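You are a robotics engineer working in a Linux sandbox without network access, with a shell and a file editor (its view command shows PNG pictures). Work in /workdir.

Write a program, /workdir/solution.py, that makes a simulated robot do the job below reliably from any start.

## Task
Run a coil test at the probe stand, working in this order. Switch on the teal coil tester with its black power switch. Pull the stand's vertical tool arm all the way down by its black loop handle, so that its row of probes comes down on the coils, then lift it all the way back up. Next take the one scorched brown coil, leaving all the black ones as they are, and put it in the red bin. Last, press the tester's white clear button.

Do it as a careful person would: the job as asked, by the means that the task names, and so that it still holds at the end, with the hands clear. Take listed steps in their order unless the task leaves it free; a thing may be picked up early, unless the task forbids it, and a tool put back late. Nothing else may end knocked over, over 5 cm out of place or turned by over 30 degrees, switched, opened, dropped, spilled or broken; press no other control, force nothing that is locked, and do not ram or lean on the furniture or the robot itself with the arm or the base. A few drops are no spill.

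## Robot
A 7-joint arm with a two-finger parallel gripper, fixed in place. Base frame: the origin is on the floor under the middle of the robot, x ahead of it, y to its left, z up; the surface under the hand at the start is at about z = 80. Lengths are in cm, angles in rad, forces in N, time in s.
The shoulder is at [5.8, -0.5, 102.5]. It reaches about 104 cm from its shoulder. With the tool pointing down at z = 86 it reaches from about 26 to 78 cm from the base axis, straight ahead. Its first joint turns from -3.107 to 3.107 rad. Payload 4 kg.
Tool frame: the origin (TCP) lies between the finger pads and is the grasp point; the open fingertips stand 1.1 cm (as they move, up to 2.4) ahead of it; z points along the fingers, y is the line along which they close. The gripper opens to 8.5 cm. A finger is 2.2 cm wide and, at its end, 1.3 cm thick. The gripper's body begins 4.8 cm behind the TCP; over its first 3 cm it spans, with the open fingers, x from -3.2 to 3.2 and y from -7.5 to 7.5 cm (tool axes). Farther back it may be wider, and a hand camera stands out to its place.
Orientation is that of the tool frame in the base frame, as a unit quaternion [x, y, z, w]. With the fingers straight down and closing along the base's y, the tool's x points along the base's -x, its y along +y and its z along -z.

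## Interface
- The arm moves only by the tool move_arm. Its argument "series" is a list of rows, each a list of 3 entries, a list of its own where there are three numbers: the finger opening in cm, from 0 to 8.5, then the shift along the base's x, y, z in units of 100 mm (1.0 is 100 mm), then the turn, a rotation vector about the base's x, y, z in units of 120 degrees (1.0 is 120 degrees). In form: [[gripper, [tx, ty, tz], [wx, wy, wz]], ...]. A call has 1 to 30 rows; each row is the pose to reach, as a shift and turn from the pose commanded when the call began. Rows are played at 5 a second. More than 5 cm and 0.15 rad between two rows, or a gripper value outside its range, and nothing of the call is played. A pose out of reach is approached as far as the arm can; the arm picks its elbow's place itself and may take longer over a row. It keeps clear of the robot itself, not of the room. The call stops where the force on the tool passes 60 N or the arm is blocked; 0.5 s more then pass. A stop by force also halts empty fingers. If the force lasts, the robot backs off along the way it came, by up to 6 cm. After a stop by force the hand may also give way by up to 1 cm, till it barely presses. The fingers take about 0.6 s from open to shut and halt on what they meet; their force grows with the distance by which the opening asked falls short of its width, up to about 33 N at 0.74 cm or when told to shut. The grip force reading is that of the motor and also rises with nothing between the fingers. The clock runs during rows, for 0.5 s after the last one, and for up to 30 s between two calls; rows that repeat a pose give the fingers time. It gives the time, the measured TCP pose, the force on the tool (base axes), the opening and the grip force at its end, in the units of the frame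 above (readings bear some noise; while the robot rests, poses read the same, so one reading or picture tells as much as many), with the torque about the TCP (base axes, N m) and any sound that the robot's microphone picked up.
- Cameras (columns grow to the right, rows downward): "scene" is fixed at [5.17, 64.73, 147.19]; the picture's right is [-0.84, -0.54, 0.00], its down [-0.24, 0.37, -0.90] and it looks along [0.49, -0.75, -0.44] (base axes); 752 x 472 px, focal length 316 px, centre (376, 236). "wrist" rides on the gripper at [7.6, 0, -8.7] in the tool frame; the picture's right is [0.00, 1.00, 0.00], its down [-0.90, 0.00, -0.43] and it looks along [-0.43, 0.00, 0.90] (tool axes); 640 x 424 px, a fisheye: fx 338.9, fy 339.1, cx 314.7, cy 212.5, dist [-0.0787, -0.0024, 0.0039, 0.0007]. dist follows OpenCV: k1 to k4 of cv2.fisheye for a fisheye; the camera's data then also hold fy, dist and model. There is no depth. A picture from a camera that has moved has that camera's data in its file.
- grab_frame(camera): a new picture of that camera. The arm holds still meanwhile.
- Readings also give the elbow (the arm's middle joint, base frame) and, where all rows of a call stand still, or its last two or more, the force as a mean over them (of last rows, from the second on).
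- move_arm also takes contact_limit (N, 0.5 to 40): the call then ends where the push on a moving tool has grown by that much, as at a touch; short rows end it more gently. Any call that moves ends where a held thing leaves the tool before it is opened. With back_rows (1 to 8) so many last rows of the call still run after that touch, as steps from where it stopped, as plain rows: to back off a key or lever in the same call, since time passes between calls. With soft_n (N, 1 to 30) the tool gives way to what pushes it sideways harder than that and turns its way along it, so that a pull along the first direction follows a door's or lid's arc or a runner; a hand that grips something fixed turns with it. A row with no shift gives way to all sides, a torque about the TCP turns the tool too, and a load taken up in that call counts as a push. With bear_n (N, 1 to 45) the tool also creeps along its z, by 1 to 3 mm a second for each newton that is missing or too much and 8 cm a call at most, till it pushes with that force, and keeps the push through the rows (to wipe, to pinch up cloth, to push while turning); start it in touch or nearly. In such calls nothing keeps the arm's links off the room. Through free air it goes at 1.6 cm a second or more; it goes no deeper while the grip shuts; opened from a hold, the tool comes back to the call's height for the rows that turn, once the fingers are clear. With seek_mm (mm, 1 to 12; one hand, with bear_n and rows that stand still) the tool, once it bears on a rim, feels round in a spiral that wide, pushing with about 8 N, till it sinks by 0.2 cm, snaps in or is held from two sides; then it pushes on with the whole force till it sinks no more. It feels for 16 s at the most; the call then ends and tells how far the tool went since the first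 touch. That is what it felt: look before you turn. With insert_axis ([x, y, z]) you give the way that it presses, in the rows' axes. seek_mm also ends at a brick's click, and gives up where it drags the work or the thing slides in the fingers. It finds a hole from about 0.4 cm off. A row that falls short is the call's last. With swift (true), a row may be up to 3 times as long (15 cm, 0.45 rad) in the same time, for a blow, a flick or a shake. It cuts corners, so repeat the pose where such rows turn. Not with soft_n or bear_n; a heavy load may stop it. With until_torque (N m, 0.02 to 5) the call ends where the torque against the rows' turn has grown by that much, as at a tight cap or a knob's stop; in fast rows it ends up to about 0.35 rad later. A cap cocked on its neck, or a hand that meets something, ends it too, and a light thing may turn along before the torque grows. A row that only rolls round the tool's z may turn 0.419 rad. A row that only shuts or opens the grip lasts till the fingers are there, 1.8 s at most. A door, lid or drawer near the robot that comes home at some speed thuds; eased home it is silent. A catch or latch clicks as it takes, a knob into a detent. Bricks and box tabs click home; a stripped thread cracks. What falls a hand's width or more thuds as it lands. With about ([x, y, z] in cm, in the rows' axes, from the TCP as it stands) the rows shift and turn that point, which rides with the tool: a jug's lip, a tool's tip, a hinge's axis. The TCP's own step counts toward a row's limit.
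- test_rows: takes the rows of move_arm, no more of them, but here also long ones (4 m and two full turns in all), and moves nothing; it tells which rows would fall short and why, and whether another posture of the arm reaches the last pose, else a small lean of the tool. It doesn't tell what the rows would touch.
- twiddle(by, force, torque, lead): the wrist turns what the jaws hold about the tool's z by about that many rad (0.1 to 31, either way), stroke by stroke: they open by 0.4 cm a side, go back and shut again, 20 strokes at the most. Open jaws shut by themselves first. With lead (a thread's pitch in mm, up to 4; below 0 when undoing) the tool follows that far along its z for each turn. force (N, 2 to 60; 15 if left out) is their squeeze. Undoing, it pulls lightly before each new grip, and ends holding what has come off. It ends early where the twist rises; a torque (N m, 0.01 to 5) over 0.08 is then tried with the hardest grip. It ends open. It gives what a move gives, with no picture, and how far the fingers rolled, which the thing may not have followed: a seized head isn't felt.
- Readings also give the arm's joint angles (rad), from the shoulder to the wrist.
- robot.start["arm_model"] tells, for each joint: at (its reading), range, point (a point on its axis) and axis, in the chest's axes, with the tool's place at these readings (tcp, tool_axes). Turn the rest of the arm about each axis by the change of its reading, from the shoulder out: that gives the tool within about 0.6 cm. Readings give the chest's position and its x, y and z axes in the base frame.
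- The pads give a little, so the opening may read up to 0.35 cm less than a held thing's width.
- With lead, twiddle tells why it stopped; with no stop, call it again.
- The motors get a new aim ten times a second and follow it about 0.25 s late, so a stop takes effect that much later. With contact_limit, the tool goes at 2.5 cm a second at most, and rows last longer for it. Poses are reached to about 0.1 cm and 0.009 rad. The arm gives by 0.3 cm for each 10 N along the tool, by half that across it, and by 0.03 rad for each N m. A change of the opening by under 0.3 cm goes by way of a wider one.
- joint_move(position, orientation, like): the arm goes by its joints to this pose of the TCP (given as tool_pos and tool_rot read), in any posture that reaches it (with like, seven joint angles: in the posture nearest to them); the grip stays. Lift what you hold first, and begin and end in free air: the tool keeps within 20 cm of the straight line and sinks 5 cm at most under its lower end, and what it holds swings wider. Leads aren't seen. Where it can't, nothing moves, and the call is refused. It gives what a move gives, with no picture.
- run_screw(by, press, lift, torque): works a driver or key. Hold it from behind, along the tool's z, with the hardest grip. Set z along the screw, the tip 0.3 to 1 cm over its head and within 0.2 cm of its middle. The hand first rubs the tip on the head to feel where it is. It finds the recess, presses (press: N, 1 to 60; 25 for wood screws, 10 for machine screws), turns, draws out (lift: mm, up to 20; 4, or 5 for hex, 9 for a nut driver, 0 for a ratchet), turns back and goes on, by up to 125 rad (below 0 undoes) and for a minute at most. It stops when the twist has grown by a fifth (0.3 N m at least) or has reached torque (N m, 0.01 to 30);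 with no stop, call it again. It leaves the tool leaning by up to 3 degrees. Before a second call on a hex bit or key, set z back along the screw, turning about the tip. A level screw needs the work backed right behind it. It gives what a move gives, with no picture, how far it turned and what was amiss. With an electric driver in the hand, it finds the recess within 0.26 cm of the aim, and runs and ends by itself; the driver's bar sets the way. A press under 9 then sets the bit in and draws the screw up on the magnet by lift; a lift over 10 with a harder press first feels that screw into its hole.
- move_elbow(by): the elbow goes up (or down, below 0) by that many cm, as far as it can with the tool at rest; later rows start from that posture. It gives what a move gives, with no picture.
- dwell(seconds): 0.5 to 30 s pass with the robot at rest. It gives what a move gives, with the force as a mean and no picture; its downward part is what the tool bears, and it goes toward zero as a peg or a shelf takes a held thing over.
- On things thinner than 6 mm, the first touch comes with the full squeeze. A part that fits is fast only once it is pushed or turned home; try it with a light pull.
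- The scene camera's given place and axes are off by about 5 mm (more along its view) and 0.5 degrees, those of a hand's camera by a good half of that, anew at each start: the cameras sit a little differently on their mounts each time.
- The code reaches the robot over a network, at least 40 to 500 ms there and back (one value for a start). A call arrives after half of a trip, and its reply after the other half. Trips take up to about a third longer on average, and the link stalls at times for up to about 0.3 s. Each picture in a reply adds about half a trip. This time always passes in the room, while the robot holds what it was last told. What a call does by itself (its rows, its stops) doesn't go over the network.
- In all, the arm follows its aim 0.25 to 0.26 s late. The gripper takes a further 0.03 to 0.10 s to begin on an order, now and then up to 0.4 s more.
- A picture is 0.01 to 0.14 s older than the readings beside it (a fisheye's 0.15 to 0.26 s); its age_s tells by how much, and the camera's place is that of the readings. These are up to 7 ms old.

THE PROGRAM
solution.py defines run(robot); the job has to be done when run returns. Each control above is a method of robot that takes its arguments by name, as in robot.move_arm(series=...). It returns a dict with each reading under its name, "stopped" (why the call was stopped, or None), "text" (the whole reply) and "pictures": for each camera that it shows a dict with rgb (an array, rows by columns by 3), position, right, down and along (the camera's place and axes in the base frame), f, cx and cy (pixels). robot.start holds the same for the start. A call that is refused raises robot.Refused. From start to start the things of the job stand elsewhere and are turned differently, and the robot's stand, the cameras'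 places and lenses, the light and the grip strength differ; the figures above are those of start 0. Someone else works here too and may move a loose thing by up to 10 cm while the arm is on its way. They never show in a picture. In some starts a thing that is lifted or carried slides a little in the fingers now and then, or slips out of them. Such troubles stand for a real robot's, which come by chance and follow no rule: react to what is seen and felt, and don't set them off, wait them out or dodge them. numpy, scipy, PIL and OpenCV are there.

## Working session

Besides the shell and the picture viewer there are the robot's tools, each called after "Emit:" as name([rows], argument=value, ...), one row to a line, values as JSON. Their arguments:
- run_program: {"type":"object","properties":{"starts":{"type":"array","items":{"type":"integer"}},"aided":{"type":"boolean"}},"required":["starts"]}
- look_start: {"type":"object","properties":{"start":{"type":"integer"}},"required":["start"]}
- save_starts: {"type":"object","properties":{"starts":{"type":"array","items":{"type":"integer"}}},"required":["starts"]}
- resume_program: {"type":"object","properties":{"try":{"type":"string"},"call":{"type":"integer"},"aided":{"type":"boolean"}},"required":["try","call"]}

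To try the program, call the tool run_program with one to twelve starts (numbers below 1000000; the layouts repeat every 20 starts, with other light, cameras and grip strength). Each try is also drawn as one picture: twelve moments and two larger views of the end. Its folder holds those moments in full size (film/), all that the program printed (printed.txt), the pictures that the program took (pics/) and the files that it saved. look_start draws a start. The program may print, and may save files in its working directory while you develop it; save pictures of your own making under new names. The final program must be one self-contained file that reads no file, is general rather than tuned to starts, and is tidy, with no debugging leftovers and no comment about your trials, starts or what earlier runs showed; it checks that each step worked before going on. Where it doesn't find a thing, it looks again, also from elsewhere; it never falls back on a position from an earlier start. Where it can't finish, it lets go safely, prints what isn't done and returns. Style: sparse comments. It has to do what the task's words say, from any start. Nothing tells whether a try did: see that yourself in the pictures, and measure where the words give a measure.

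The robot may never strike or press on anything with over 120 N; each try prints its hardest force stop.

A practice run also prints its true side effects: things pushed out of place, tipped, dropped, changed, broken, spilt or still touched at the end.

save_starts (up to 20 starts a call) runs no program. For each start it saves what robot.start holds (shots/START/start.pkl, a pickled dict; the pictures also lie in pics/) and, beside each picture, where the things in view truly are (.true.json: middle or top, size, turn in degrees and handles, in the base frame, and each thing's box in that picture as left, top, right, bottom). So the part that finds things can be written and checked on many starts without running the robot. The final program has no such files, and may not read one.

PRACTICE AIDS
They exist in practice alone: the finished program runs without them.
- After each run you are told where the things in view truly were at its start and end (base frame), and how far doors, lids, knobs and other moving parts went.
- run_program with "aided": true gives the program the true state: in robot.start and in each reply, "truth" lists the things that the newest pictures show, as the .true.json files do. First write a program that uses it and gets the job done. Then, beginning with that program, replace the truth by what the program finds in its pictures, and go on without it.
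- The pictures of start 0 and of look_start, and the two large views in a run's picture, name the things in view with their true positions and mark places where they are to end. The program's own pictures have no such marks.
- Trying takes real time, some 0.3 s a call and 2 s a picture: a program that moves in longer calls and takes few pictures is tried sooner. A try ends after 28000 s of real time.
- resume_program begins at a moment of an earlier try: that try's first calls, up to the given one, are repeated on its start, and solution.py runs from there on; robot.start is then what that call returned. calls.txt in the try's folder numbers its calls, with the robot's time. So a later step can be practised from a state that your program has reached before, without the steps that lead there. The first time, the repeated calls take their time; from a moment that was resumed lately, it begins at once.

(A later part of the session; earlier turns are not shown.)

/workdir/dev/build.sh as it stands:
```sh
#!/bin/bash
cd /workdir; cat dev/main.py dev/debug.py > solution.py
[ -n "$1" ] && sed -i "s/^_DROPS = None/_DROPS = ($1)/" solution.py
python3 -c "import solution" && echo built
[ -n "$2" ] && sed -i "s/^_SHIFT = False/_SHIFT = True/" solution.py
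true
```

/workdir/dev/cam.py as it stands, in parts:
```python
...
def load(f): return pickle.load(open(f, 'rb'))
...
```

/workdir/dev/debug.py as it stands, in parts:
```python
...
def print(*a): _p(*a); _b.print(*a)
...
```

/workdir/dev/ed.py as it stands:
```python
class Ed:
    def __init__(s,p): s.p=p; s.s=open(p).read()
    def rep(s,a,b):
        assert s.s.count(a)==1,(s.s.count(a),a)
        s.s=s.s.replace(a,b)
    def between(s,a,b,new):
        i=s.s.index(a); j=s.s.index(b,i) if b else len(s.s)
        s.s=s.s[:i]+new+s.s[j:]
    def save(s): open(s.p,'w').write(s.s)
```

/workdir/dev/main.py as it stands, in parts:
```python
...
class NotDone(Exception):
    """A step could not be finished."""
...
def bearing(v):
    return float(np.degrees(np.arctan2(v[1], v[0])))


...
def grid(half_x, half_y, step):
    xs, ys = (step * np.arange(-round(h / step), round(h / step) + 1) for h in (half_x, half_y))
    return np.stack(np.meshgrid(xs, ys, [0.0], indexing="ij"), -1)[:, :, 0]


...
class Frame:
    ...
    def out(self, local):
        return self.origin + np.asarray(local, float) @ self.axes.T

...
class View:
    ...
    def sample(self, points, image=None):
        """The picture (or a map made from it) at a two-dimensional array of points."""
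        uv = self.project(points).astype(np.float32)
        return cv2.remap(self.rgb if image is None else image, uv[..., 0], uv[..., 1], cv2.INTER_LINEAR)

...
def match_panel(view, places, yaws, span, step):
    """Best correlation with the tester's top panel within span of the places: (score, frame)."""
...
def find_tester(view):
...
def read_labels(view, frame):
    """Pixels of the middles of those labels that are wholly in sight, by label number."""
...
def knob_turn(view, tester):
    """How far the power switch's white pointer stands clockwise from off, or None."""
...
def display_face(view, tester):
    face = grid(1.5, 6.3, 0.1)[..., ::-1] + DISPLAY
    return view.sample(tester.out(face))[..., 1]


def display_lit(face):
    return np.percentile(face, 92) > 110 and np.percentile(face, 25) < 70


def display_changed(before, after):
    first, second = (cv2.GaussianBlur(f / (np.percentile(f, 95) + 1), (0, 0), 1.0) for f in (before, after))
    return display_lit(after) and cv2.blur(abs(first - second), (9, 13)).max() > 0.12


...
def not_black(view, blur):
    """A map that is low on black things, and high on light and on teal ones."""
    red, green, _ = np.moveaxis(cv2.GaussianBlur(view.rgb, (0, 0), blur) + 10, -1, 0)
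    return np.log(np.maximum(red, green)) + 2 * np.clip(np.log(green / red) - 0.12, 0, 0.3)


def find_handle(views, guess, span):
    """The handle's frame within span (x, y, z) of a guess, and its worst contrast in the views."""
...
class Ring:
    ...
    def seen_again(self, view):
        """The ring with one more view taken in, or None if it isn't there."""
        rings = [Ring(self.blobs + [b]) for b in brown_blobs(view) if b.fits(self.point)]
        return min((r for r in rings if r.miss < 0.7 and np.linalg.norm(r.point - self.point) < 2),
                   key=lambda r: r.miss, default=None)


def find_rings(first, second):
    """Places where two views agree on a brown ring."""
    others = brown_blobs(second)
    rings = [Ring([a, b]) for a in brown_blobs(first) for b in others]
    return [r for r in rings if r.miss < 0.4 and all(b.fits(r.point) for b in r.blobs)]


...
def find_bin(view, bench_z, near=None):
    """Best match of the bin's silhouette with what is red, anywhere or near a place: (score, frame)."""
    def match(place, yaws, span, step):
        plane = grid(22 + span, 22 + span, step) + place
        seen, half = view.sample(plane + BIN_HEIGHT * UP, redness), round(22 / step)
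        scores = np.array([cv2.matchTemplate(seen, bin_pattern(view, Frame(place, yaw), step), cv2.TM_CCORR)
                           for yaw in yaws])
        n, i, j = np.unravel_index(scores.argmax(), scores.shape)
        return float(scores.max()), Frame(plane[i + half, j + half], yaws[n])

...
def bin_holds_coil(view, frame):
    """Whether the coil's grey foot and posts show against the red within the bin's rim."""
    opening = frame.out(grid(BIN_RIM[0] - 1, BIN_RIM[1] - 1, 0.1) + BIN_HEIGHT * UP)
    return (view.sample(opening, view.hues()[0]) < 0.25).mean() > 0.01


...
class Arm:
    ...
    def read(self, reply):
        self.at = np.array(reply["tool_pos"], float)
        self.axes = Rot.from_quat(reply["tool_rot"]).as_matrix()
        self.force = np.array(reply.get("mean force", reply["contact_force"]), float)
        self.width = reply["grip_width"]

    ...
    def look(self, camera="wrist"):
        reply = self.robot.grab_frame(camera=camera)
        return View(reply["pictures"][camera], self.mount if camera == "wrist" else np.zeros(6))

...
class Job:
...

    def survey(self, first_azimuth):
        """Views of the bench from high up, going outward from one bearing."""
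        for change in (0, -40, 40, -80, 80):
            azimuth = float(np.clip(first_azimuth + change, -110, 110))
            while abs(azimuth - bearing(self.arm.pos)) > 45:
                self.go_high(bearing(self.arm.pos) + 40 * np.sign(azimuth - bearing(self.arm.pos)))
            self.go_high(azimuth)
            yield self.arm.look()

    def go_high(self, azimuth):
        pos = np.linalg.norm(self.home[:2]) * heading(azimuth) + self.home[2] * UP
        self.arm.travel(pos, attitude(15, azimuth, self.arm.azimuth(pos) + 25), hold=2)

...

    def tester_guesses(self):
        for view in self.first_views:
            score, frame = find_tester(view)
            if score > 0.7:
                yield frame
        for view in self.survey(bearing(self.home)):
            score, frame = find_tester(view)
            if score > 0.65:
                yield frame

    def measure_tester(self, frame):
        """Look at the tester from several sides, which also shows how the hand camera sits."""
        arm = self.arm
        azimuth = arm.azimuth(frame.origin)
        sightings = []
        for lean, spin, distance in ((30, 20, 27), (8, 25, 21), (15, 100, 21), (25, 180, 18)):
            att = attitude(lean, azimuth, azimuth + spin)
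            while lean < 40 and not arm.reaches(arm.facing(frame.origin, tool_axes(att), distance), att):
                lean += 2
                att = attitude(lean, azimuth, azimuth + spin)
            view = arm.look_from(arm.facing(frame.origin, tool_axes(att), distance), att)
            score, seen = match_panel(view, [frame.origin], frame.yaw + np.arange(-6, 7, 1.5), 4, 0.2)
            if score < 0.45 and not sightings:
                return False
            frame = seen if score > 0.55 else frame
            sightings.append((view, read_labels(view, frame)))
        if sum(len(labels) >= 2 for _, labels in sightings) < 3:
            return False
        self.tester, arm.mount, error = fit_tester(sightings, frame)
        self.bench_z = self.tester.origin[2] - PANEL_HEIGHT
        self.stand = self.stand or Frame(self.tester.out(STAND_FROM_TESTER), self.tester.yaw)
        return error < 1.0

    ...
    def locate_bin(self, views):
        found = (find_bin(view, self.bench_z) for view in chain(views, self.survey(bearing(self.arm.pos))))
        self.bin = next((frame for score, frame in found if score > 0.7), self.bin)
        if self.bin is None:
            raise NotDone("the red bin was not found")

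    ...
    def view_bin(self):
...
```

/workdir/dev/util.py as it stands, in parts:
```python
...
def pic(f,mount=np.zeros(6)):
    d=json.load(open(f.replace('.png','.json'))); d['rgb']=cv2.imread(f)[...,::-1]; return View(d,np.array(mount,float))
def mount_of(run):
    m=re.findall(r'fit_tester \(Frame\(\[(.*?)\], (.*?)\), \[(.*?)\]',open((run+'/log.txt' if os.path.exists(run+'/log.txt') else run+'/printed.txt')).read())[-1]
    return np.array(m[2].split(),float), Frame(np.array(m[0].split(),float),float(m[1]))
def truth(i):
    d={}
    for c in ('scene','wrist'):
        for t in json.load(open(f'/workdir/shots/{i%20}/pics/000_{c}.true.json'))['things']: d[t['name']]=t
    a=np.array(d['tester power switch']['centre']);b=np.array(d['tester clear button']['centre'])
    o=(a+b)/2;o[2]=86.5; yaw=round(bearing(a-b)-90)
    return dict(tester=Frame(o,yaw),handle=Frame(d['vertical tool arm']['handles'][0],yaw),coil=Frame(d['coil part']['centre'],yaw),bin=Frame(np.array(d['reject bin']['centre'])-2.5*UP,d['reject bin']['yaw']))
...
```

View /workdir/v/m.png

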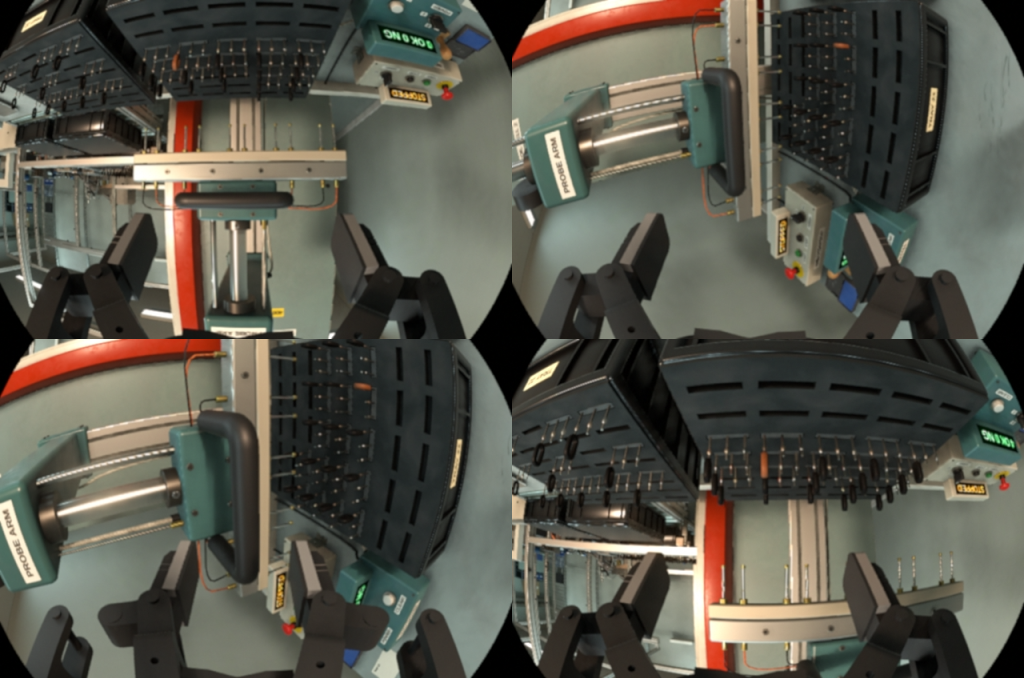

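```bash
cd /workdir/dev && cat > cast.py <<'EOF'
from util import *
rows=[]
for run in sorted(glob.glob('/workdir/runs/00[6-9]_*')+glob.glob('/workdir/runs/01*')):
    try: m,T=mount_of(run)
    except: continue
    pics=[p for p in sorted(glob.glob(run+'/pics/*wrist.png')) if '/000_' not in p]
    v=pic(pics[-1],m)
    bench=v.sample(T.out(grid(2,4,.2)+[-14,0,-6.5])); b=np.median(bench.reshape(-1,3),0)
    lab=v.sample(T.out(grid(.4,2,.1)+[-3,4.5,0])).reshape(-1,3); l=np.percentile(lab,85,axis=0)
    rows.append([np.log(b[0]/b[1]),np.log(b[1]/b[2]),b[1],np.log(l[0]/l[1]),np.log(l[1]/l[2]),l[1]])
    if '416' in run: print('416',np.array(rows[-1]))
rows=np.array(rows); rows=rows[np.isfinite(rows).all(1)]
print(len(rows)); print(np.percentile(rows,[0,5,25,50,75,95,100],axis=0))
EOF
python3 cast.py 2>&1 | tail -10
```

```text
416 [ -0.14   0.04 135.45  -0.06   0.06 158.81]
416 [ -0.11   0.06 138.18  -0.04   0.08 149.6 ]
47
[[ -0.22  -0.04 111.76  -0.13  -0.01 122.28]
 [ -0.2   -0.01 119.62  -0.12   0.01 134.02]
 [ -0.18   0.01 130.09  -0.1    0.03 148.21]
 [ -0.16   0.03 140.31  -0.09   0.05 163.93]
 [ -0.13   0.05 152.63  -0.07   0.07 177.44]
 [ -0.11   0.07 164.68  -0.04   0.08 187.65]
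 [ -0.07   0.09 175.41  -0.03   0.1  192.79]]
```

```bash
cd /workdir/dev && cat > stress.py <<'EOF'
from util import *
import itertools
rng=np.random.default_rng(0)
def alter(v,c):
    rg,gb,gain,blur,noise=c
    x=v.rgb*gain*np.exp([rg,0,-gb])
    if blur: x=cv2.GaussianBlur(x,(0,0),blur)
    v.rgb=np.clip(x+rng.normal(0,noise,x.shape),0,255).astype(np.float32); return v
cases=[(0,0,1,0,0),(.08,.08,1,0,0),(.08,-.08,1,0,0),(-.08,.08,1,0,0),(-.08,-.08,1,0,0),(0,0,.7,0,2),(0,0,1.25,0,0),(0,0,1,1.0,3)]
runs=['010_start416','010_start400','008_start3416','009_start301','008_start7805','010_start409']
for c in cases:
    res=[]
    for r in runs:
        run='/workdir/runs/'+r; m,T=mount_of(run); L=open(run+'/log.txt').read().split('\n')
        pics=[p for p in sorted(glob.glob(run+'/pics/*.png')) if '/000_' not in p]
        idx={};n=0
        for l in L:
            if re.match(r'\d+ picture',l): n+=1
            elif l.startswith('    ') and 'truth' not in l: idx.setdefault(l.split()[0],[]).append((n-1,l))
        V=lambda k:alter(pic(pics[k],m),c)
        tr=truth(int(r.split('start')[1]))
        labs=[len(read_labels(V(k),T)) for k,_ in idx['read_labels'][-4:]]
        ps=min(match_panel(V(k),[T.origin],T.yaw+np.arange(-6,7,1.5),4,0.2)[0] for k,_ in idx['read_labels'][-4:-3])
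        kn=[knob_turn(V(k),T) for k,_ in idx['knob_turn']]
        lit=display_lit(display_face(V(idx['display_lit'][0][0]),T))
        k=idx['find_handle'][0][0]; H,hs=find_handle([V(k-1),V(k)],Frame(tr['handle'].origin+[1,1,1],T.yaw),(6,6,5))
        k,l=idx['find_coil'][0]; P=np.array(re.search(r'\[(.*?)\]',l)[1].split(),float)
        R=[x for x in find_rings(V(k-1),V(k))]; d=min([np.linalg.norm(x.point-P) for x in R],default=9)
        again=all(min(R,key=lambda x:np.linalg.norm(x.point-P)).seen_again(V(k2)) is not None for k2,_ in idx['seen_again'][:2]) if R else False
        k,l=idx['bin_holds_coil'][-1]; v=V(k); s,B=find_bin(v,80,near=tr['bin'].origin)
        h=bin_holds_coil(v,B); k0,l0=idx['bin_holds_coil'][0]; h0=bin_holds_coil(V(k0),B) if 'False' in l0 else False
        k=idx['display_changed'][0][0]; ch=display_changed(display_face(V(k-1),T),display_face(V(k),T))
        res.append((ps,sorted(labs)[1],None not in kn and abs(kn[0])<12 and kn[1]>75,lit,hs,np.linalg.norm(H.origin-tr['handle'].origin),d,again,s,h and not h0,ch))
    a=np.array(res,float)
    print(c,'panel %.2f labs %d knob %d lit %d handle %.2f err %.2f ring %.2f again %d bin %.2f holds %d chg %d'%(*a[:,:5].min(0),a[:,5].max(),a[:,6].max(),*a[:,7:].min(0)),flush=True)
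EOF
timeout 550 python3 stress.py
```

```text
(0, 0, 1, 0, 0) panel 0.72 labs 4 knob 1 lit 1 handle 0.57 err 0.22 ring 0.01 again 1 bin 1.04 holds 1 chg 1
(0.08, 0.08, 1, 0, 0) panel 0.72 labs 4 knob 1 lit 1 handle 0.39 err 1.35 ring 0.12 again 1 bin 1.06 holds 1 chg 1
(0.08, -0.08, 1, 0, 0) panel 0.72 labs 4 knob 1 lit 1 handle 0.39 err 1.35 ring 0.25 again 1 bin 1.06 holds 1 chg 1
(-0.08, 0.08, 1, 0, 0) panel 0.72 labs 4 knob 1 lit 1 handle 0.64 err 0.21 ring 0.12 again 1 bin 1.02 holds 1 chg 1
(-0.08, -0.08, 1, 0, 0) panel 0.72 labs 4 knob 1 lit 1 handle 0.64 err 0.21 ring 0.12 again 1 bin 1.03 holds 1 chg 1
(0, 0, 0.7, 0, 2) panel 0.73 labs 4 knob 1 lit 1 handle 0.56 err 0.22 ring 0.09 again 1 bin 1.03 holds 1 chg 1
(0, 0, 1.25, 0, 0) panel 0.72 labs 4 knob 1 lit 1 handle 0.58 err 0.23 ring 0.01 again 1 bin 1.05 holds 1 chg 1
(0, 0, 1, 1.0, 3) panel 0.73 labs 4 knob 1 lit 1 handle 0.55 err 0.24 ring 0.05 again 1 bin 1.04 holds 1 chg 1
```

```bash
cd /workdir/dev && cat > hstress.py <<'EOF'
from util import *
import main
def mk(kind,off,gain=2):
    def not_black(view, blur):
        red, green, _ = np.moveaxis(cv2.GaussianBlur(view.rgb, (0, 0), blur) + 10, -1, 0)
        teal=np.log(green/red)
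        base=0.12 if kind=='fix' else np.median(teal[green>25])+off
        not_black.base=base
        return np.log(np.maximum(red, green)) + gain * np.clip(teal - base, 0, 0.3)
    return not_black
runs=['010_start416','010_start400','008_start3416','009_start301','008_start7805','010_start409','008_start8906','010_start417']
data=[]
for r in runs:
    run='/workdir/runs/'+r; m,T=mount_of(run); L=open(run+'/log.txt').read().split('\n')
    pics=[p for p in sorted(glob.glob(run+'/pics/*.png')) if '/000_' not in p]
    n=0
    for l in L:
        if re.match(r'\d+ picture',l): n+=1
        if 'find_handle' in l: break
    data.append((pics[n-2:n],m,T,truth(int(r.split('start')[1]))))
for var in [('fix',0),('med',0),('med',-0.05),('med',-0.1),('med',-0.05,3)]:
    main.not_black=mk(*var)
    for rg in (0,.1,-.1):
        out=[]
        for fs,m,T,tr in data:
            V=[pic(f,m) for f in fs]
            for v in V: v.rgb=np.clip(v.rgb*np.exp([rg,0,0]),0,255).astype(np.float32)
            H,s=find_handle(V,Frame(tr['handle'].origin+[1.2,1.1,.8],T.yaw),(6,6,5))
            f=find_handle(V,Frame(tr['handle'].out([0,0,-9]),T.yaw),(6,6,5))[1] if rg==0 else 0
            out.append((s,np.linalg.norm(H.origin-tr['handle'].origin),f,main.not_black.base))
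        a=np.array(out); print(var,rg,'score',a[:,0],'err %.2f'%a[:,1].max(),'false %.2f'%a[:,2].max(),'base %.2f'%a[:,3].mean(),flush=True)
EOF
timeout 560 python3 hstress.py
```

```text
('fix', 0) 0 score [0.57 0.63 0.62 0.66 0.73 0.65 0.74 0.73] err 0.36 false 0.35 base 0.12
('fix', 0) 0.1 score [0.36 0.41 0.55 0.5  0.64 0.4  0.69 0.67] err 1.80 false 0.00 base 0.12
('fix', 0) -0.1 score [0.66 0.7  0.67 0.68 0.72 0.73 0.73 0.73] err 0.51 false 0.00 base 0.12
('med', 0) 0 score [0.67 0.7  0.67 0.71 0.73 0.72 0.75 0.73] err 0.36 false 0.33 base 0.08
('med', 0) 0.1 score [0.65 0.69 0.69 0.71 0.73 0.71 0.75 0.74] err 0.35 false 0.00 base -0.01
('med', 0) -0.1 score [0.65 0.7  0.66 0.69 0.74 0.72 0.73 0.73] err 0.38 false 0.00 base 0.16
('med', -0.05) 0 score [0.67 0.7  0.67 0.68 0.74 0.75 0.75 0.73] err 0.47 false 0.35 base 0.03
('med', -0.05) 0.1 score [0.66 0.69 0.68 0.68 0.74 0.71 0.75 0.74] err 0.43 false 0.00 base -0.06
('med', -0.05) -0.1 score [0.67 0.69 0.67 0.68 0.73 0.73 0.74 0.73] err 0.49 false 0.00 base 0.11
('med', -0.1) 0 score [0.67 0.69 0.67 0.68 0.7  0.72 0.73 0.72] err 0.44 false 0.38 base -0.02
('med', -0.1) 0.1 score [0.66 0.68 0.67 0.67 0.7  0.7  0.72 0.72] err 0.44 false 0.00 base -0.11
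('med', -0.1) -0.1 score [0.67 0.69 0.67 0.68 0.72 0.71 0.73 0.73] err 0.51 false 0.00 base 0.06
('med', -0.05, 3) 0 score [0.76 0.79 0.75 0.77 0.82 0.8  0.83 0.8 ] err 0.48 false 0.36 base 0.03
('med', -0.05, 3) 0.1 score [0.75 0.79 0.76 0.77 0.82 0.8  0.83 0.81] err 0.44 false 0.00 base -0.06
('med', -0.05, 3) -0.1 score [0.75 0.78 0.75 0.76 0.78 0.8  0.82 0.8 ] err 0.50 false 0.00 base 0.11
```

```bash
cd /workdir/dev && python3 - <<'EOF'
from ed import Ed
e=Ed('main.py')
e.rep('''    return np.log(np.maximum(red, green)) + 2 * np.clip(np.log(green / red) - 0.12, 0, 0.3)
''','''    teal = np.log(green / red)
    return np.log(np.maximum(red, green)) + 2 * np.clip(teal - np.median(teal[green > 25]), 0, 0.3)
''')
e.between('    def tester_guesses','    def measure_tester','''    def tester_guesses(self):
        """Clear sightings at once, doubtful ones only after the whole bench has been looked at."""
        doubtful = []
        for view in chain(self.first_views, self.survey(bearing(self.home))):
            score, frame = find_tester(view)
            if score > 0.74:
                yield frame
            elif score > 0.6:
                doubtful.append((score, frame))
        yield from (frame for _, frame in sorted(doubtful, key=lambda d: -d[0]))

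''')
e.save()
EOF
./build.sh && cd .. && sed -i 's/if score > 0.74:/if score > 0.99:/' solution.py && cat >> solution.py <<'EOF'

_put = Job.put_in_bin
def _put2(s, middle):
    if int(s.first_views[0].rgb.sum()) % 2:
        s.view_bin()
        raise NotDone("TEST give-up")
    s.locate_bin([])
    _put(s, middle)
Job.put_in_bin = _put2
EOF
```

```text
built
```

Emit:
run_program(starts=[500,508,511,512,518], aided=true)

```text
start 500: the program ran to its end; ended at 191 s after 100 calls; force stops 0; side effects: none; picture: runs/011_start500/film.png
truly, at the start (base frame, cm): tester power switch middle [61.2, 16.5, 88.1], turned to 0.0 degrees (shut 0.0, open 90.0); vertical tool arm middle [67.8, -17.9, 119.8], slid to 0.0 (shut 0.0, open 11.4); coil part middle [67.8, -24.9, 94.2], turned -90.0 degrees; reject bin middle [33.9, -50.0, 82.5], turned 78.0 degrees; tester clear button middle [61.2, 7.5, 87.1], slid to -0.0 (shut 0.0, open 0.4)
truly, at the end (base frame, cm): tester power switch middle [61.2, 16.5, 88.1], turned to 90.0 degrees (shut 0.0, open 90.0); vertical tool arm middle [67.8, -17.9, 119.8], slid to -0.0 (shut 0.0, open 11.4); coil part middle [35.6, -50.9, 81.1], turned -125.0 degrees; reject bin middle [33.9, -50.0, 82.5], turned 78.0 degrees; tester clear button middle [61.2, 7.5, 87.1], slid to -0.0 (shut 0.0, open 0.4); fourth test probe middle [68.4, -12.7, 108.0], slid to -0.0 (shut 0.0, open 0.6); fifth test probe middle [68.4, -16.9, 108.0], slid to -0.0 (shut 0.0, open 0.6); sixth test probe middle [68.4, -18.8, 108.0], slid to -0.0 (shut 0.0, open 0.6)
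truly, parts that move: tester power switch turns from 0 (shut) to 90 (open) degrees: 0 at the start, 0 to 90 on the way, 90 at the end; vertical tool arm slides from 0 (shut) to 114 (open) mm: 0 at the start, 0 to 114 on the way, -0 at the end; tester clear button slides from 0 (shut) to 4 (open) mm: -0 at the start, -0 to 4 on the way, -0 at the end; seventh test probe slides from 0 (shut) to 6 (open) mm: -0 at the start, -0 to -0 on the way, -0 at the end; eighth test probe slides from 0 (shut) to 6 (open) mm: -0 at the start, -0 to -0 on the way, -0 at the end; first test probe slides from 0 (shut) to 6 (open) mm: -0 at the start, -0 to -0 on the way, -0 at the end; second test probe slides from 0 (shut) to 6 (open) mm: -0 at the start, -0 to 3 on the way, -0 at the end; third test probe slides from 0 (shut) to 6 (open) mm: -0 at the start, -0 to 3.7 on the way, -0 at the end
The coil test is done.

start 508: the program ran to its end; ended at 183 s after 104 calls; force stops 0; side effects: none; picture: runs/011_start508/film.png
truly, at the start (base frame, cm): tester power switch middle [54.9, -38.7, 88.1], turned to 0.0 degrees (shut 0.0, open 90.0); vertical tool arm middle [35.3, -67.7, 119.8], slid to 0.0 (shut 0.0, open 11.4); coil part middle [30.3, -72.6, 94.2], turned -135.0 degrees; reject bin middle [13.0, -58.6, 82.5], turned 16.0 degrees; tester clear button middle [48.6, -45.0, 87.1], slid to -0.0 (shut 0.0, open 0.4)
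truly, at the end (base frame, cm): tester power switch middle [54.9, -38.7, 88.1], turned to 90.0 degrees (shut 0.0, open 90.0); vertical tool arm middle [35.3, -67.7, 119.8], slid to 0.0 (shut 0.0, open 11.4); coil part middle [13.5, -60.0, 81.1], turned -152.0 degrees; reject bin middle [13.0, -58.6, 82.5], turned 16.0 degrees; tester clear button middle [48.6, -45.0, 87.1], slid to -0.0 (shut 0.0, open 0.4)
truly, parts that move: tester power switch turns from 0 (shut) to 90 (open) degrees: 0 at the start, 0 to 90 on the way, 90 at the end; vertical tool arm slides from 0 (shut) to 114 (open) mm: 0 at the start, 0 to 114 on the way, 0 at the end; tester clear button slides from 0 (shut) to 4 (open) mm: -0 at the start, -0 to 4 on the way, -0 at the end; first test probe slides from 0 (shut) to 6 (open) mm: -0 at the start, -0 to -0 on the way, -0 at the end; second test probe slides from 0 (shut) to 6 (open) mm: -0 at the start, -0 to 3 on the way, -0 at the end; third test probe slides from 0 (shut) to 6 (open) mm: -0 at the start, -0 to 3.7 on the way, -0 at the end; fourth test probe slides from 0 (shut) to 6 (open) mm: -0 at the start, -0 to 3.9 on the way, -0 at the end; infeed speed switch turns from 0 (shut) to 90 (open) degrees: 0 at the start, 0 to 0 on the way, 0 at the end
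The coil test is done.

start 511: the program ran to its end; ended at 61 s after 32 calls; force stops 0; side effects: none; picture: runs/011_start511/film.png
truly, at the start (base frame, cm): tester power switch middle [66.2, 6.5, 88.1], turned to 0.0 degrees (shut 0.0, open 90.0); vertical tool arm middle [72.8, -27.9, 119.8], slid to 0.0 (shut 0.0, open 11.4); coil part middle [72.8, -34.9, 94.2], turned -90.0 degrees; reject bin middle [36.6, -64.1, 82.5], turned -152.0 degrees; tester clear button middle [66.2, -2.5, 87.1], slid to -0.0 (shut 0.0, open 0.4)
truly, at the end (base frame, cm): tester power switch middle [66.2, 6.5, 88.1], turned to 0.0 degrees (shut 0.0, open 90.0); vertical tool arm middle [72.8, -27.9, 119.8], slid to 0.0 (shut 0.0, open 11.4); coil part middle [72.8, -34.9, 94.2], turned -90.0 degrees; reject bin middle [36.6, -64.1, 82.5], turned -152.0 degrees
truly, parts that move: tester power switch turns from 0 (shut) to 90 (open) degrees: 0 at the start, 0 to 0 on the way, 0 at the end; vertical tool arm slides from 0 (shut) to 114 (open) mm: 0 at the start, 0 to 0 on the way, 0 at the end; tester clear button slides from 0 (shut) to 4 (open) mm: -0 at the start, -0 to -0 on the way, -0 at the end; first test probe slides from 0 (shut) to 6 (open) mm: -0 at the start, -0 to -0 on the way, -0 at the end; second test probe slides from 0 (shut) to 6 (open) mm: -0 at the start, -0 to -0 on the way, -0 at the end; third test probe slides from 0 (shut) to 6 (open) mm: -0 at the start, -0 to -0 on the way, -0 at the end; fourth test probe slides from 0 (shut) to 6 (open) mm: -0 at the start, -0 to -0 on the way, -0 at the end
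Stopped: the arm did not get to [-10.9  36.  127. ] (None). Not done: switch on the tester; pull the probe arm down and lift it; put the scorched coil in the bin; press the clear button; withdraw the hand.

start 512: the program ran to its end; ended at 184 s after 107 calls; force stops 0; side effects: none; picture: runs/011_start512/film.png
truly, at the start (base frame, cm): tester power switch middle [47.9, -38.7, 88.1], turned to 0.0 degrees (shut 0.0, open 90.0); vertical tool arm middle [28.2, -67.7, 119.8], slid to 0.0 (shut 0.0, open 11.4); coil part middle [23.2, -72.6, 94.2], turned -135.0 degrees; reject bin middle [8.9, -40.6, 82.5], turned -144.0 degrees; tester clear button middle [41.5, -45.0, 87.1], slid to -0.0 (shut 0.0, open 0.4)
truly, at the end (base frame, cm): tester power switch middle [47.9, -38.7, 88.1], turned to 90.0 degrees (shut 0.0, open 90.0); vertical tool arm middle [28.2, -67.7, 119.8], slid to -0.0 (shut 0.0, open 11.4); coil part middle [8.9, -41.6, 81.1], turned -164.0 degrees; reject bin middle [8.9, -40.6, 82.5], turned -144.0 degrees; tester clear button middle [41.5, -45.0, 87.1], slid to -0.0 (shut 0.0, open 0.4)
truly, parts that move: tester power switch turns from 0 (shut) to 90 (open) degrees: 0 at the start, 0 to 90 on the way, 90 at the end; vertical tool arm slides from 0 (shut) to 114 (open) mm: 0 at the start, 0 to 114 on the way, -0 at the end; tester clear button slides from 0 (shut) to 4 (open) mm: -0 at the start, -0 to 4 on the way, -0 at the end; first test probe slides from 0 (shut) to 6 (open) mm: -0 at the start, -0 to -0 on the way, -0 at the end; second test probe slides from 0 (shut) to 6 (open) mm: -0 at the start, -0 to 3 on the way, -0 at the end; infeed speed switch turns from 0 (shut) to 90 (open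) degrees: 0 at the start, 0 to 0 on the way, 0 at the end; infeed stop button slides from 0 (shut) to 4 (open) mm: -0 at the start, -0 to -0 on the way, -0 at the end; third test probe slides from 0 (shut) to 6 (open) mm: -0 at the start, -0 to 3.7 on the way, -0 at the end
The coil test is done.

start 518: the program ran to its end; ended at 49 s after 24 calls; force stops 0; side effects: none; picture: runs/011_start518/film.png
truly, at the start (base frame, cm): tester power switch middle [62.0, -24.5, 88.1], turned to 0.0 degrees (shut 0.0, open 90.0); vertical tool arm middle [42.4, -53.5, 119.8], slid to 0.0 (shut 0.0, open 11.4); coil part middle [37.4, -58.5, 94.2], turned -135.0 degrees; reject bin middle [2.1, -58.8, 82.5], turned -89.0 degrees; tester clear button middle [55.7, -30.9, 87.1], slid to -0.0 (shut 0.0, open 0.4)
truly, at the end (base frame, cm): tester power switch middle [62.0, -24.5, 88.1], turned to 0.0 degrees (shut 0.0, open 90.0); vertical tool arm middle [42.4, -53.5, 119.8], slid to 0.0 (shut 0.0, open 11.4); coil part middle [37.4, -58.5, 94.2], turned -135.0 degrees; reject bin middle [2.1, -58.8, 82.5], turned -89.0 degrees
truly, parts that move: tester power switch turns from 0 (shut) to 90 (open) degrees: 0 at the start, 0 to 0 on the way, 0 at the end; vertical tool arm slides from 0 (shut) to 114 (open) mm: 0 at the start, 0 to 0 on the way, 0 at the end; tester clear button slides from 0 (shut) to 4 (open) mm: -0 at the start, -0 to -0 on the way, -0 at the end; second test probe slides from 0 (shut) to 6 (open) mm: -0 at the start, -0 to -0 on the way, -0 at the end; first test probe slides from 0 (shut) to 6 (open) mm: -0 at the start, -0 to -0 on the way, -0 at the end; third test probe slides from 0 (shut) to 6 (open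) mm: -0 at the start, -0 to -0 on the way, -0 at the end; fourth test probe slides from 0 (shut) to 6 (open) mm: -0 at the start, -0 to -0 on the way, -0 at the end; ninth test probe slides from 0 (shut) to 6 (open) mm: -0 at the start, -0 to -0 on the way, -0 at the end
Stopped: the arm did not get to [  6.7  37.  127. ] (None). Not done: switch on the tester; pull the probe arm down and lift it; put the scorched coil in the bin; press the clear button; withdraw the hand.
```

```bash
cd /workdir && for s in 511 518; do echo == $s; grep -v "truth\|match_panel" runs/011_start$s/log.txt | sed 's/ F \[[^]]*\]//; s/ w [0-9.]*//' | cut -c1-150; done; python3 - <<'EOF'
import pickle,numpy as np
for i in range(20):
    s=pickle.load(open(f'/workdir/shots/{i}/start.pkl','rb'))
    print(i,np.round(s['tool_pos']),np.round(s['joint angles'],1),np.round(s['elbow']))
print(s['arm_model']['range'])
EOF
```

```text
== 511
    find_tester (0.72, Frame([65.8  1.8 86.5], 0.0)) [0.3s]
    find_tester (0.78, Frame([66.2  2.4 86.5], 0.0)) [0.2s]
1 t5.0 20 [33.57, 16.93, 127.07] [  6.   3. 219.] q [0.52, 0.01, -0.04, 1.13, 0.01, 1.89, 0.13] 
2 t9.5 20 [33.62, 16.93, 127.04] [13.  6. 78.] q [0.41, -0.09, -0.14, 1.24, 0.01, 1.74, -2.32] 
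3 t11.1 5 [33.59, 16.98, 126.91] [14.  7. 58.] q [0.37, -0.11, -0.16, 1.27, -0.0, 1.71, -2.67] 
4 picture wrist
    find_tester (0.80, Frame([66.2  1.2 86.5], 0.0)) [0.2s]
5 t14.0 10 [36.74, -8.66, 127.15] [14. -3. 10.] q [0.07, -0.13, 0.29, 1.27, 0.04, 1.73, -2.74] 
6 picture wrist
    find_tester (0.80, Frame([65.6  1.6 86.5], 0.0)) [0.2s]
7 t16.9 10 [33.61, 17.03, 127.16] [13.  7. 57.] q [0.37, -0.1, -0.17, 1.25, 0.0, 1.73, -2.68] 
8 t18.9 10 [17.66, 31.93, 126.75] [ 7. 13. 95.] q [0.72, -0.06, -0.48, 1.22, 0.01, 1.72, -2.7]  out of reach, approached as far as the arm can: row 7 
9 t19.9 2 [17.67, 31.84, 126.79] [ 7. 13. 94.] q [0.72, -0.06, -0.48, 1.22, 0.01, 1.72, -2.69] 
10 t24.7 4 [15.38, 34.15, 127.04] [  6.  13. 100.] q [2.63, -0.13, 1.08, 1.22, 0.22, 1.74, -2.88]  out of reach, approached as far as the arm can: row
11 t25.6 2 [15.43, 34.12, 127.08] [  6.  13. 100.] q [2.63, -0.14, 1.08, 1.22, 0.22, 1.74, -2.88] 
12 t27.3 3 [14.78, 34.49, 127.05] [  6.  14. 101.] q [2.81, -0.18, 1.14, 1.22, 0.3, 1.75, -2.94] 
13 picture wrist
    find_tester (0.56, Frame([-58.2  75.6  86.5], -180.0)) [0.2s]
14 t30.1 10 [33.56, 16.79, 127.1] [13.  6. 58.] q [1.64, -0.2, 0.77, 1.28, 0.25, 1.76, -2.92] 
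15 t32.7 10 [36.65, -8.75, 127.27] [15. -4. 10.] q [0.74, -0.21, 0.73, 1.28, 0.2, 1.75, -2.9] 
16 t35.2 10 [22.54, -30.44, 126.98] [  9. -12. -36.] q [0.17, -0.18, 1.0, 1.24, 0.18, 1.73, -2.88] 
17 picture wrist
    find_tester (0.79, Frame([65.6  2.  86.5], 0.0)) [0.2s]
18 t38.1 10 [36.76, -8.82, 127.02] [15. -4. 10.] q [0.38, -0.16, 0.52, 1.29, 0.1, 1.73, -2.79] 
19 t40.7 10 [33.67, 16.92, 127.0] [13.  6. 58.] q [0.73, -0.11, 0.12, 1.26, 0.05, 1.72, -2.72] 
20 t42.8 10 [17.59, 31.86, 126.98] [ 7. 13. 95.] q [0.98, -0.06, -0.25, 1.22, 0.03, 1.73, -2.71]  out of reach, approached as far as the arm can: row 
21 t43.8 2 [17.63, 31.81, 126.99] [ 7. 13. 95.] q [0.98, -0.06, -0.25, 1.22, 0.03, 1.73, -2.71] 
22 t47.8 4 [15.46, 33.79, 126.99] [  6.  14. 100.] q [2.55, -0.14, 1.0, 1.23, 0.22, 1.74, -2.88]  out of reach, approached as far as the arm can: row 
23 t48.7 2 [15.44, 33.78, 126.98] [  6.  14. 100.] q [2.55, -0.14, 1.0, 1.23, 0.22, 1.74, -2.88] 
24 t50.4 3 [14.86, 34.6, 127.09] [  6.  14. 101.] q [2.78, -0.17, 1.14, 1.22, 0.27, 1.75, -2.91] 
25 t51.1 9 [14.87, 34.59, 127.09] [  6.  14. 101.] q [2.77, -0.17, 1.14, 1.22, 0.27, 1.75, -2.91]  out of reach, approached as far as the arm can: row
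26 t52.1 2 [14.87, 34.6, 127.09] [  6.  14. 101.] q [2.77, -0.17, 1.14, 1.22, 0.27, 1.75, -2.91] 
27 t52.9 9 [14.87, 34.6, 127.09] [  6.  14. 101.] q [2.77, -0.17, 1.14, 1.22, 0.27, 1.75, -2.91]  out of reach, approached as far as the arm can: row 
28 t53.8 2 [14.87, 34.6, 127.09] [  6.  14. 101.] q [2.77, -0.17, 1.14, 1.22, 0.27, 1.75, -2.91] 
29 t54.6 9 [14.87, 34.6, 127.09] [  6.  14. 101.] q [2.77, -0.17, 1.14, 1.22, 0.27, 1.75, -2.91]  out of reach, approached as far as the arm can: row 
30 t55.5 2 [14.87, 34.6, 127.09] [  6.  14. 101.] q [2.77, -0.17, 1.14, 1.22, 0.27, 1.75, -2.91] 
Stopped: the arm did not get to [-10.9  36.  127. ] (None). Not done: switch on the tester; pull the probe arm down and lift it; put the scorched coil
31 t56.9 4 [14.87, 34.6, 127.09] [  6.  14. 101.] q [2.77, -0.17, 1.14, 1.22, 0.27, 1.75, -2.91] 
32 t60.9 8 [14.0, 32.46, 134.99] [  6.  14. 101.] q [3.07, -0.09, 1.52, 0.87, 0.21, 2.01, -2.8] 
== 518
    find_tester (0.80, Frame([ 58.6 -28.   86.5], -45.0)) [0.2s]
    find_tester (0.87, Frame([ 59.2 -27.8  86.5], -45.0)) [0.2s]
1 t5.0 20 [37.62, -0.31, 126.91] [  7.   0. 217.] q [1.62, 0.17, 2.0, 1.18, -0.21, 1.92, 0.94] 
2 t9.6 20 [37.64, -0.19, 127.02] [13.  0. 74.] q [1.51, 0.37, 2.28, 1.27, -0.47, 1.92, -1.26] 
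3 t11.9 9 [37.59, -0.23, 127.05] [15. -0. 24.] q [1.5, 0.41, 2.36, 1.3, -0.52, 1.91, -2.08] 
4 picture wrist
    find_tester (0.81, Frame([ 58.6 -27.8  86.5], -45.0)) [0.2s]
5 t14.8 10 [28.79, -24.47, 126.8] [ 11. -10. -23.] q [1.11, 0.19, 2.35, 1.27, -0.27, 1.77, -2.4] 
6 picture wrist
    find_tester (0.85, Frame([ 59.  -27.6  86.5], -45.0)) [0.2s]
7 t17.7 10 [37.49, -0.1, 126.8] [15. -0. 24.] q [1.49, 0.42, 2.36, 1.31, -0.52, 1.91, -2.06] 
8 t22.1 10 [28.83, 23.94, 126.83] [12. 10. 72.] q [2.69, 0.24, 2.32, 1.28, -0.26, 1.76, -2.35] 
9 picture wrist
    find_tester (0.58, Frame([14.  98.4 86.5], 5.0)) [0.2s]
10 t24.9 10 [37.76, -0.33, 127.03] [15.  0. 24.] q [2.36, 0.17, 2.66, 1.29, -0.16, 1.75, -2.48] 
11 t27.5 10 [28.78, -24.45, 126.96] [ 11. -10. -23.] q [1.57, 0.12, 2.65, 1.26, -0.15, 1.74, -2.52] 
12 t30.1 10 [6.24, -37.14, 126.93] [  3. -15. -65.] q [1.02, 0.01, 2.72, 1.18, -0.08, 1.72, -2.6] 
13 picture wrist
    find_tester (0.81, Frame([ 59.2 -27.8  86.5], -45.0)) [0.2s]
14 t33.0 10 [28.75, -24.33, 127.04] [ 12. -10. -23.] q [1.13, 0.2, 2.37, 1.27, -0.27, 1.77, -2.4] 
15 t35.6 10 [37.68, -0.23, 126.93] [15. -0. 24.] q [1.5, 0.42, 2.36, 1.31, -0.52, 1.9, -2.07] 
16 t40.0 10 [28.95, 23.76, 126.97] [12. 10. 72.] q [2.7, 0.24, 2.33, 1.28, -0.26, 1.76, -2.35] 
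17 t41.8 10 [25.24, 26.05, 127.06] [10. 10. 79.] q [3.06, 0.19, 2.44, 1.27, -0.17, 1.76, -2.44]  out of reach, approached as far as the arm can: row 2
18 t42.8 2 [25.24, 26.05, 127.06] [10. 10. 79.] q [3.06, 0.19, 2.44, 1.27, -0.17, 1.76, -2.44] 
19 t43.6 8 [25.23, 26.04, 127.06] [10. 10. 79.] q [3.06, 0.19, 2.44, 1.27, -0.17, 1.76, -2.44]  out of reach, approached as far as the arm can: row 1 
20 t44.6 2 [25.23, 26.04, 127.06] [10. 10. 79.] q [3.06, 0.19, 2.44, 1.27, -0.17, 1.76, -2.44] 
21 t45.4 8 [25.23, 26.05, 127.06] [10. 10. 79.] q [3.06, 0.19, 2.44, 1.27, -0.17, 1.76, -2.44]  out of reach, approached as far as the arm can: row 1 
22 t46.4 2 [25.23, 26.04, 127.06] [10. 10. 79.] q [3.06, 0.19, 2.44, 1.27, -0.17, 1.76, -2.44] 
Stopped: the arm did not get to [  6.7  37.  127. ] (None). Not done: switch on the tester; pull the probe arm down and lift it; put the scorched coil
23 t47.7 4 [25.23, 26.04, 127.06] [10. 10. 79.] q [3.06, 0.19, 2.44, 1.27, -0.17, 1.76, -2.44] 
24 t48.5 8 [25.23, 26.04, 127.06] [10. 10. 79.] q [3.06, 0.19, 2.44, 1.27, -0.17, 1.76, -2.44]  out of reach, approached as far as the arm can: row 1 
0 [ 33. -18. 127.] [-0.3  0.1  0.4  1.  -0.   2.  -2.5] [ 10.  -2. 144.]
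1 [ 31. -21. 127.] [-0.7  0.1  0.   1.  -0.   2.  -2.4] [  9.  -3. 144.]
2 [ 32. -20. 127.] [-0.6  0.1  0.2  1.  -0.   2.  -2.4] [  9.  -2. 144.]
3 [ 27. -26. 127.] [-0.6  0.1  0.4  1.  -0.   2.  -2.2] [ 10.  -4. 144.]
4 [ 34. -16. 127.] [-0.1  0.1  0.5  1.  -0.1  2.  -2.6] [ 10.  -1. 144.]
5 [ 34. -16. 127.] [-0.   0.1  0.6  1.  -0.1  2.  -2.6] [ 10.  -1. 144.]
6 [ -1. -38. 127.] [-1.8  0.2 -0.   0.8  0.   2.1 -1.4] [  3. -10. 143.]
7 [ 20. -32. 127.] [-1.   0.2  0.3  1.  -0.   2.  -1.9] [  9.  -6. 144.]
8 [ 33. -18. 127.] [-0.3  0.1  0.4  1.  -0.   2.  -2.5] [ 10.  -1. 144.]
9 [ 15. -34. 127.] [-1.1  0.2  0.3  0.9 -0.1  2.  -1.8] [  9.  -7. 144.]
10 [ 31. -21. 127.] [-0.6  0.1  0.1  1.  -0.   2.  -2.4] [  9.  -3. 144.]
11 [ 38.   0. 127.] [ 2.  -0.3  1.5  1.1  0.3  2.1  2.8] [ 11.  -9. 143.]
12 [ 13. -35. 127.] [-1.2  0.2  0.3  0.9 -0.1  2.  -1.7] [  8.  -8. 144.]
13 [ 15. -35. 127.] [-1.1  0.2  0.3  0.9 -0.   2.  -1.8] [  9.  -7. 144.]
14 [ 38.   3. 127.] [ 2.1 -0.3  1.5  1.1  0.3  2.1  2.7] [ 12.  -9. 143.]
15 [ 37.  -7. 127.] [ 0.7  0.1  1.1  1.1 -0.1  2.  -2.8] [ 10.   3. 144.]
16 [ 19. -32. 127.] [-0.8  0.2  0.5  1.  -0.1  2.  -1.9] [ 10.  -6. 144.]
17 [  2. -37. 127.] [-1.5  0.2  0.3  0.9 -0.1  2.1 -1.4] [  6. -10. 144.]
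18 [ 38.   1. 127.] [ 2.  -0.3  1.5  1.1  0.3  2.1  2.8] [ 11.  -9. 144.]
19 [ 36.  12. 127.] [ 0.   0.1 -0.4  1.   0.   2.   2.7] [ 10.  -0. 144.]
[[-3.05433, 3.05433], [-2.19911, 2.19911], [-3.05433, 3.05433], [0.03491, 2.53073], [-3.05433, 3.05433], [-2.04204, 2.04204], [-3.05433, 3.05433]]
```

```bash
cd /workdir/dev && python3 - <<'EOF'
from ed import Ed
e=Ed('main.py')
e.between('    def survey(self','    def go_high','''    def survey(self):
        """Views of the bench from high up, the nearest bearings first."""
        for azimuth in sorted(range(-105, 36, 35), key=lambda a: abs(a - bearing(self.arm.pos))):
            here = bearing(self.arm.pos)
            with suppress(NotDone):
                for on_the_way in np.linspace(here, azimuth, 2 + int(abs(azimuth - here) / 45))[1:]:
                    self.go_high(on_the_way)
            yield self.arm.look()

''')
e.rep('self.survey(bearing(self.home))','self.survey()')
e.rep('self.survey(bearing(self.arm.pos))','self.survey()')
e.save()
EOF
./build.sh && cd .. && sed -i 's/if score > 0.74:/if score > 0.99:/' solution.py && cat >> solution.py <<'EOF'

_put = Job.put_in_bin
def _put2(s, middle):
    if s.tester.yaw < -20:
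        s.view_bin()
        raise NotDone("TEST give-up")
    s.locate_bin([])
    _put(s, middle)
Job.put_in_bin = _put2
EOF
```

```text
built
```

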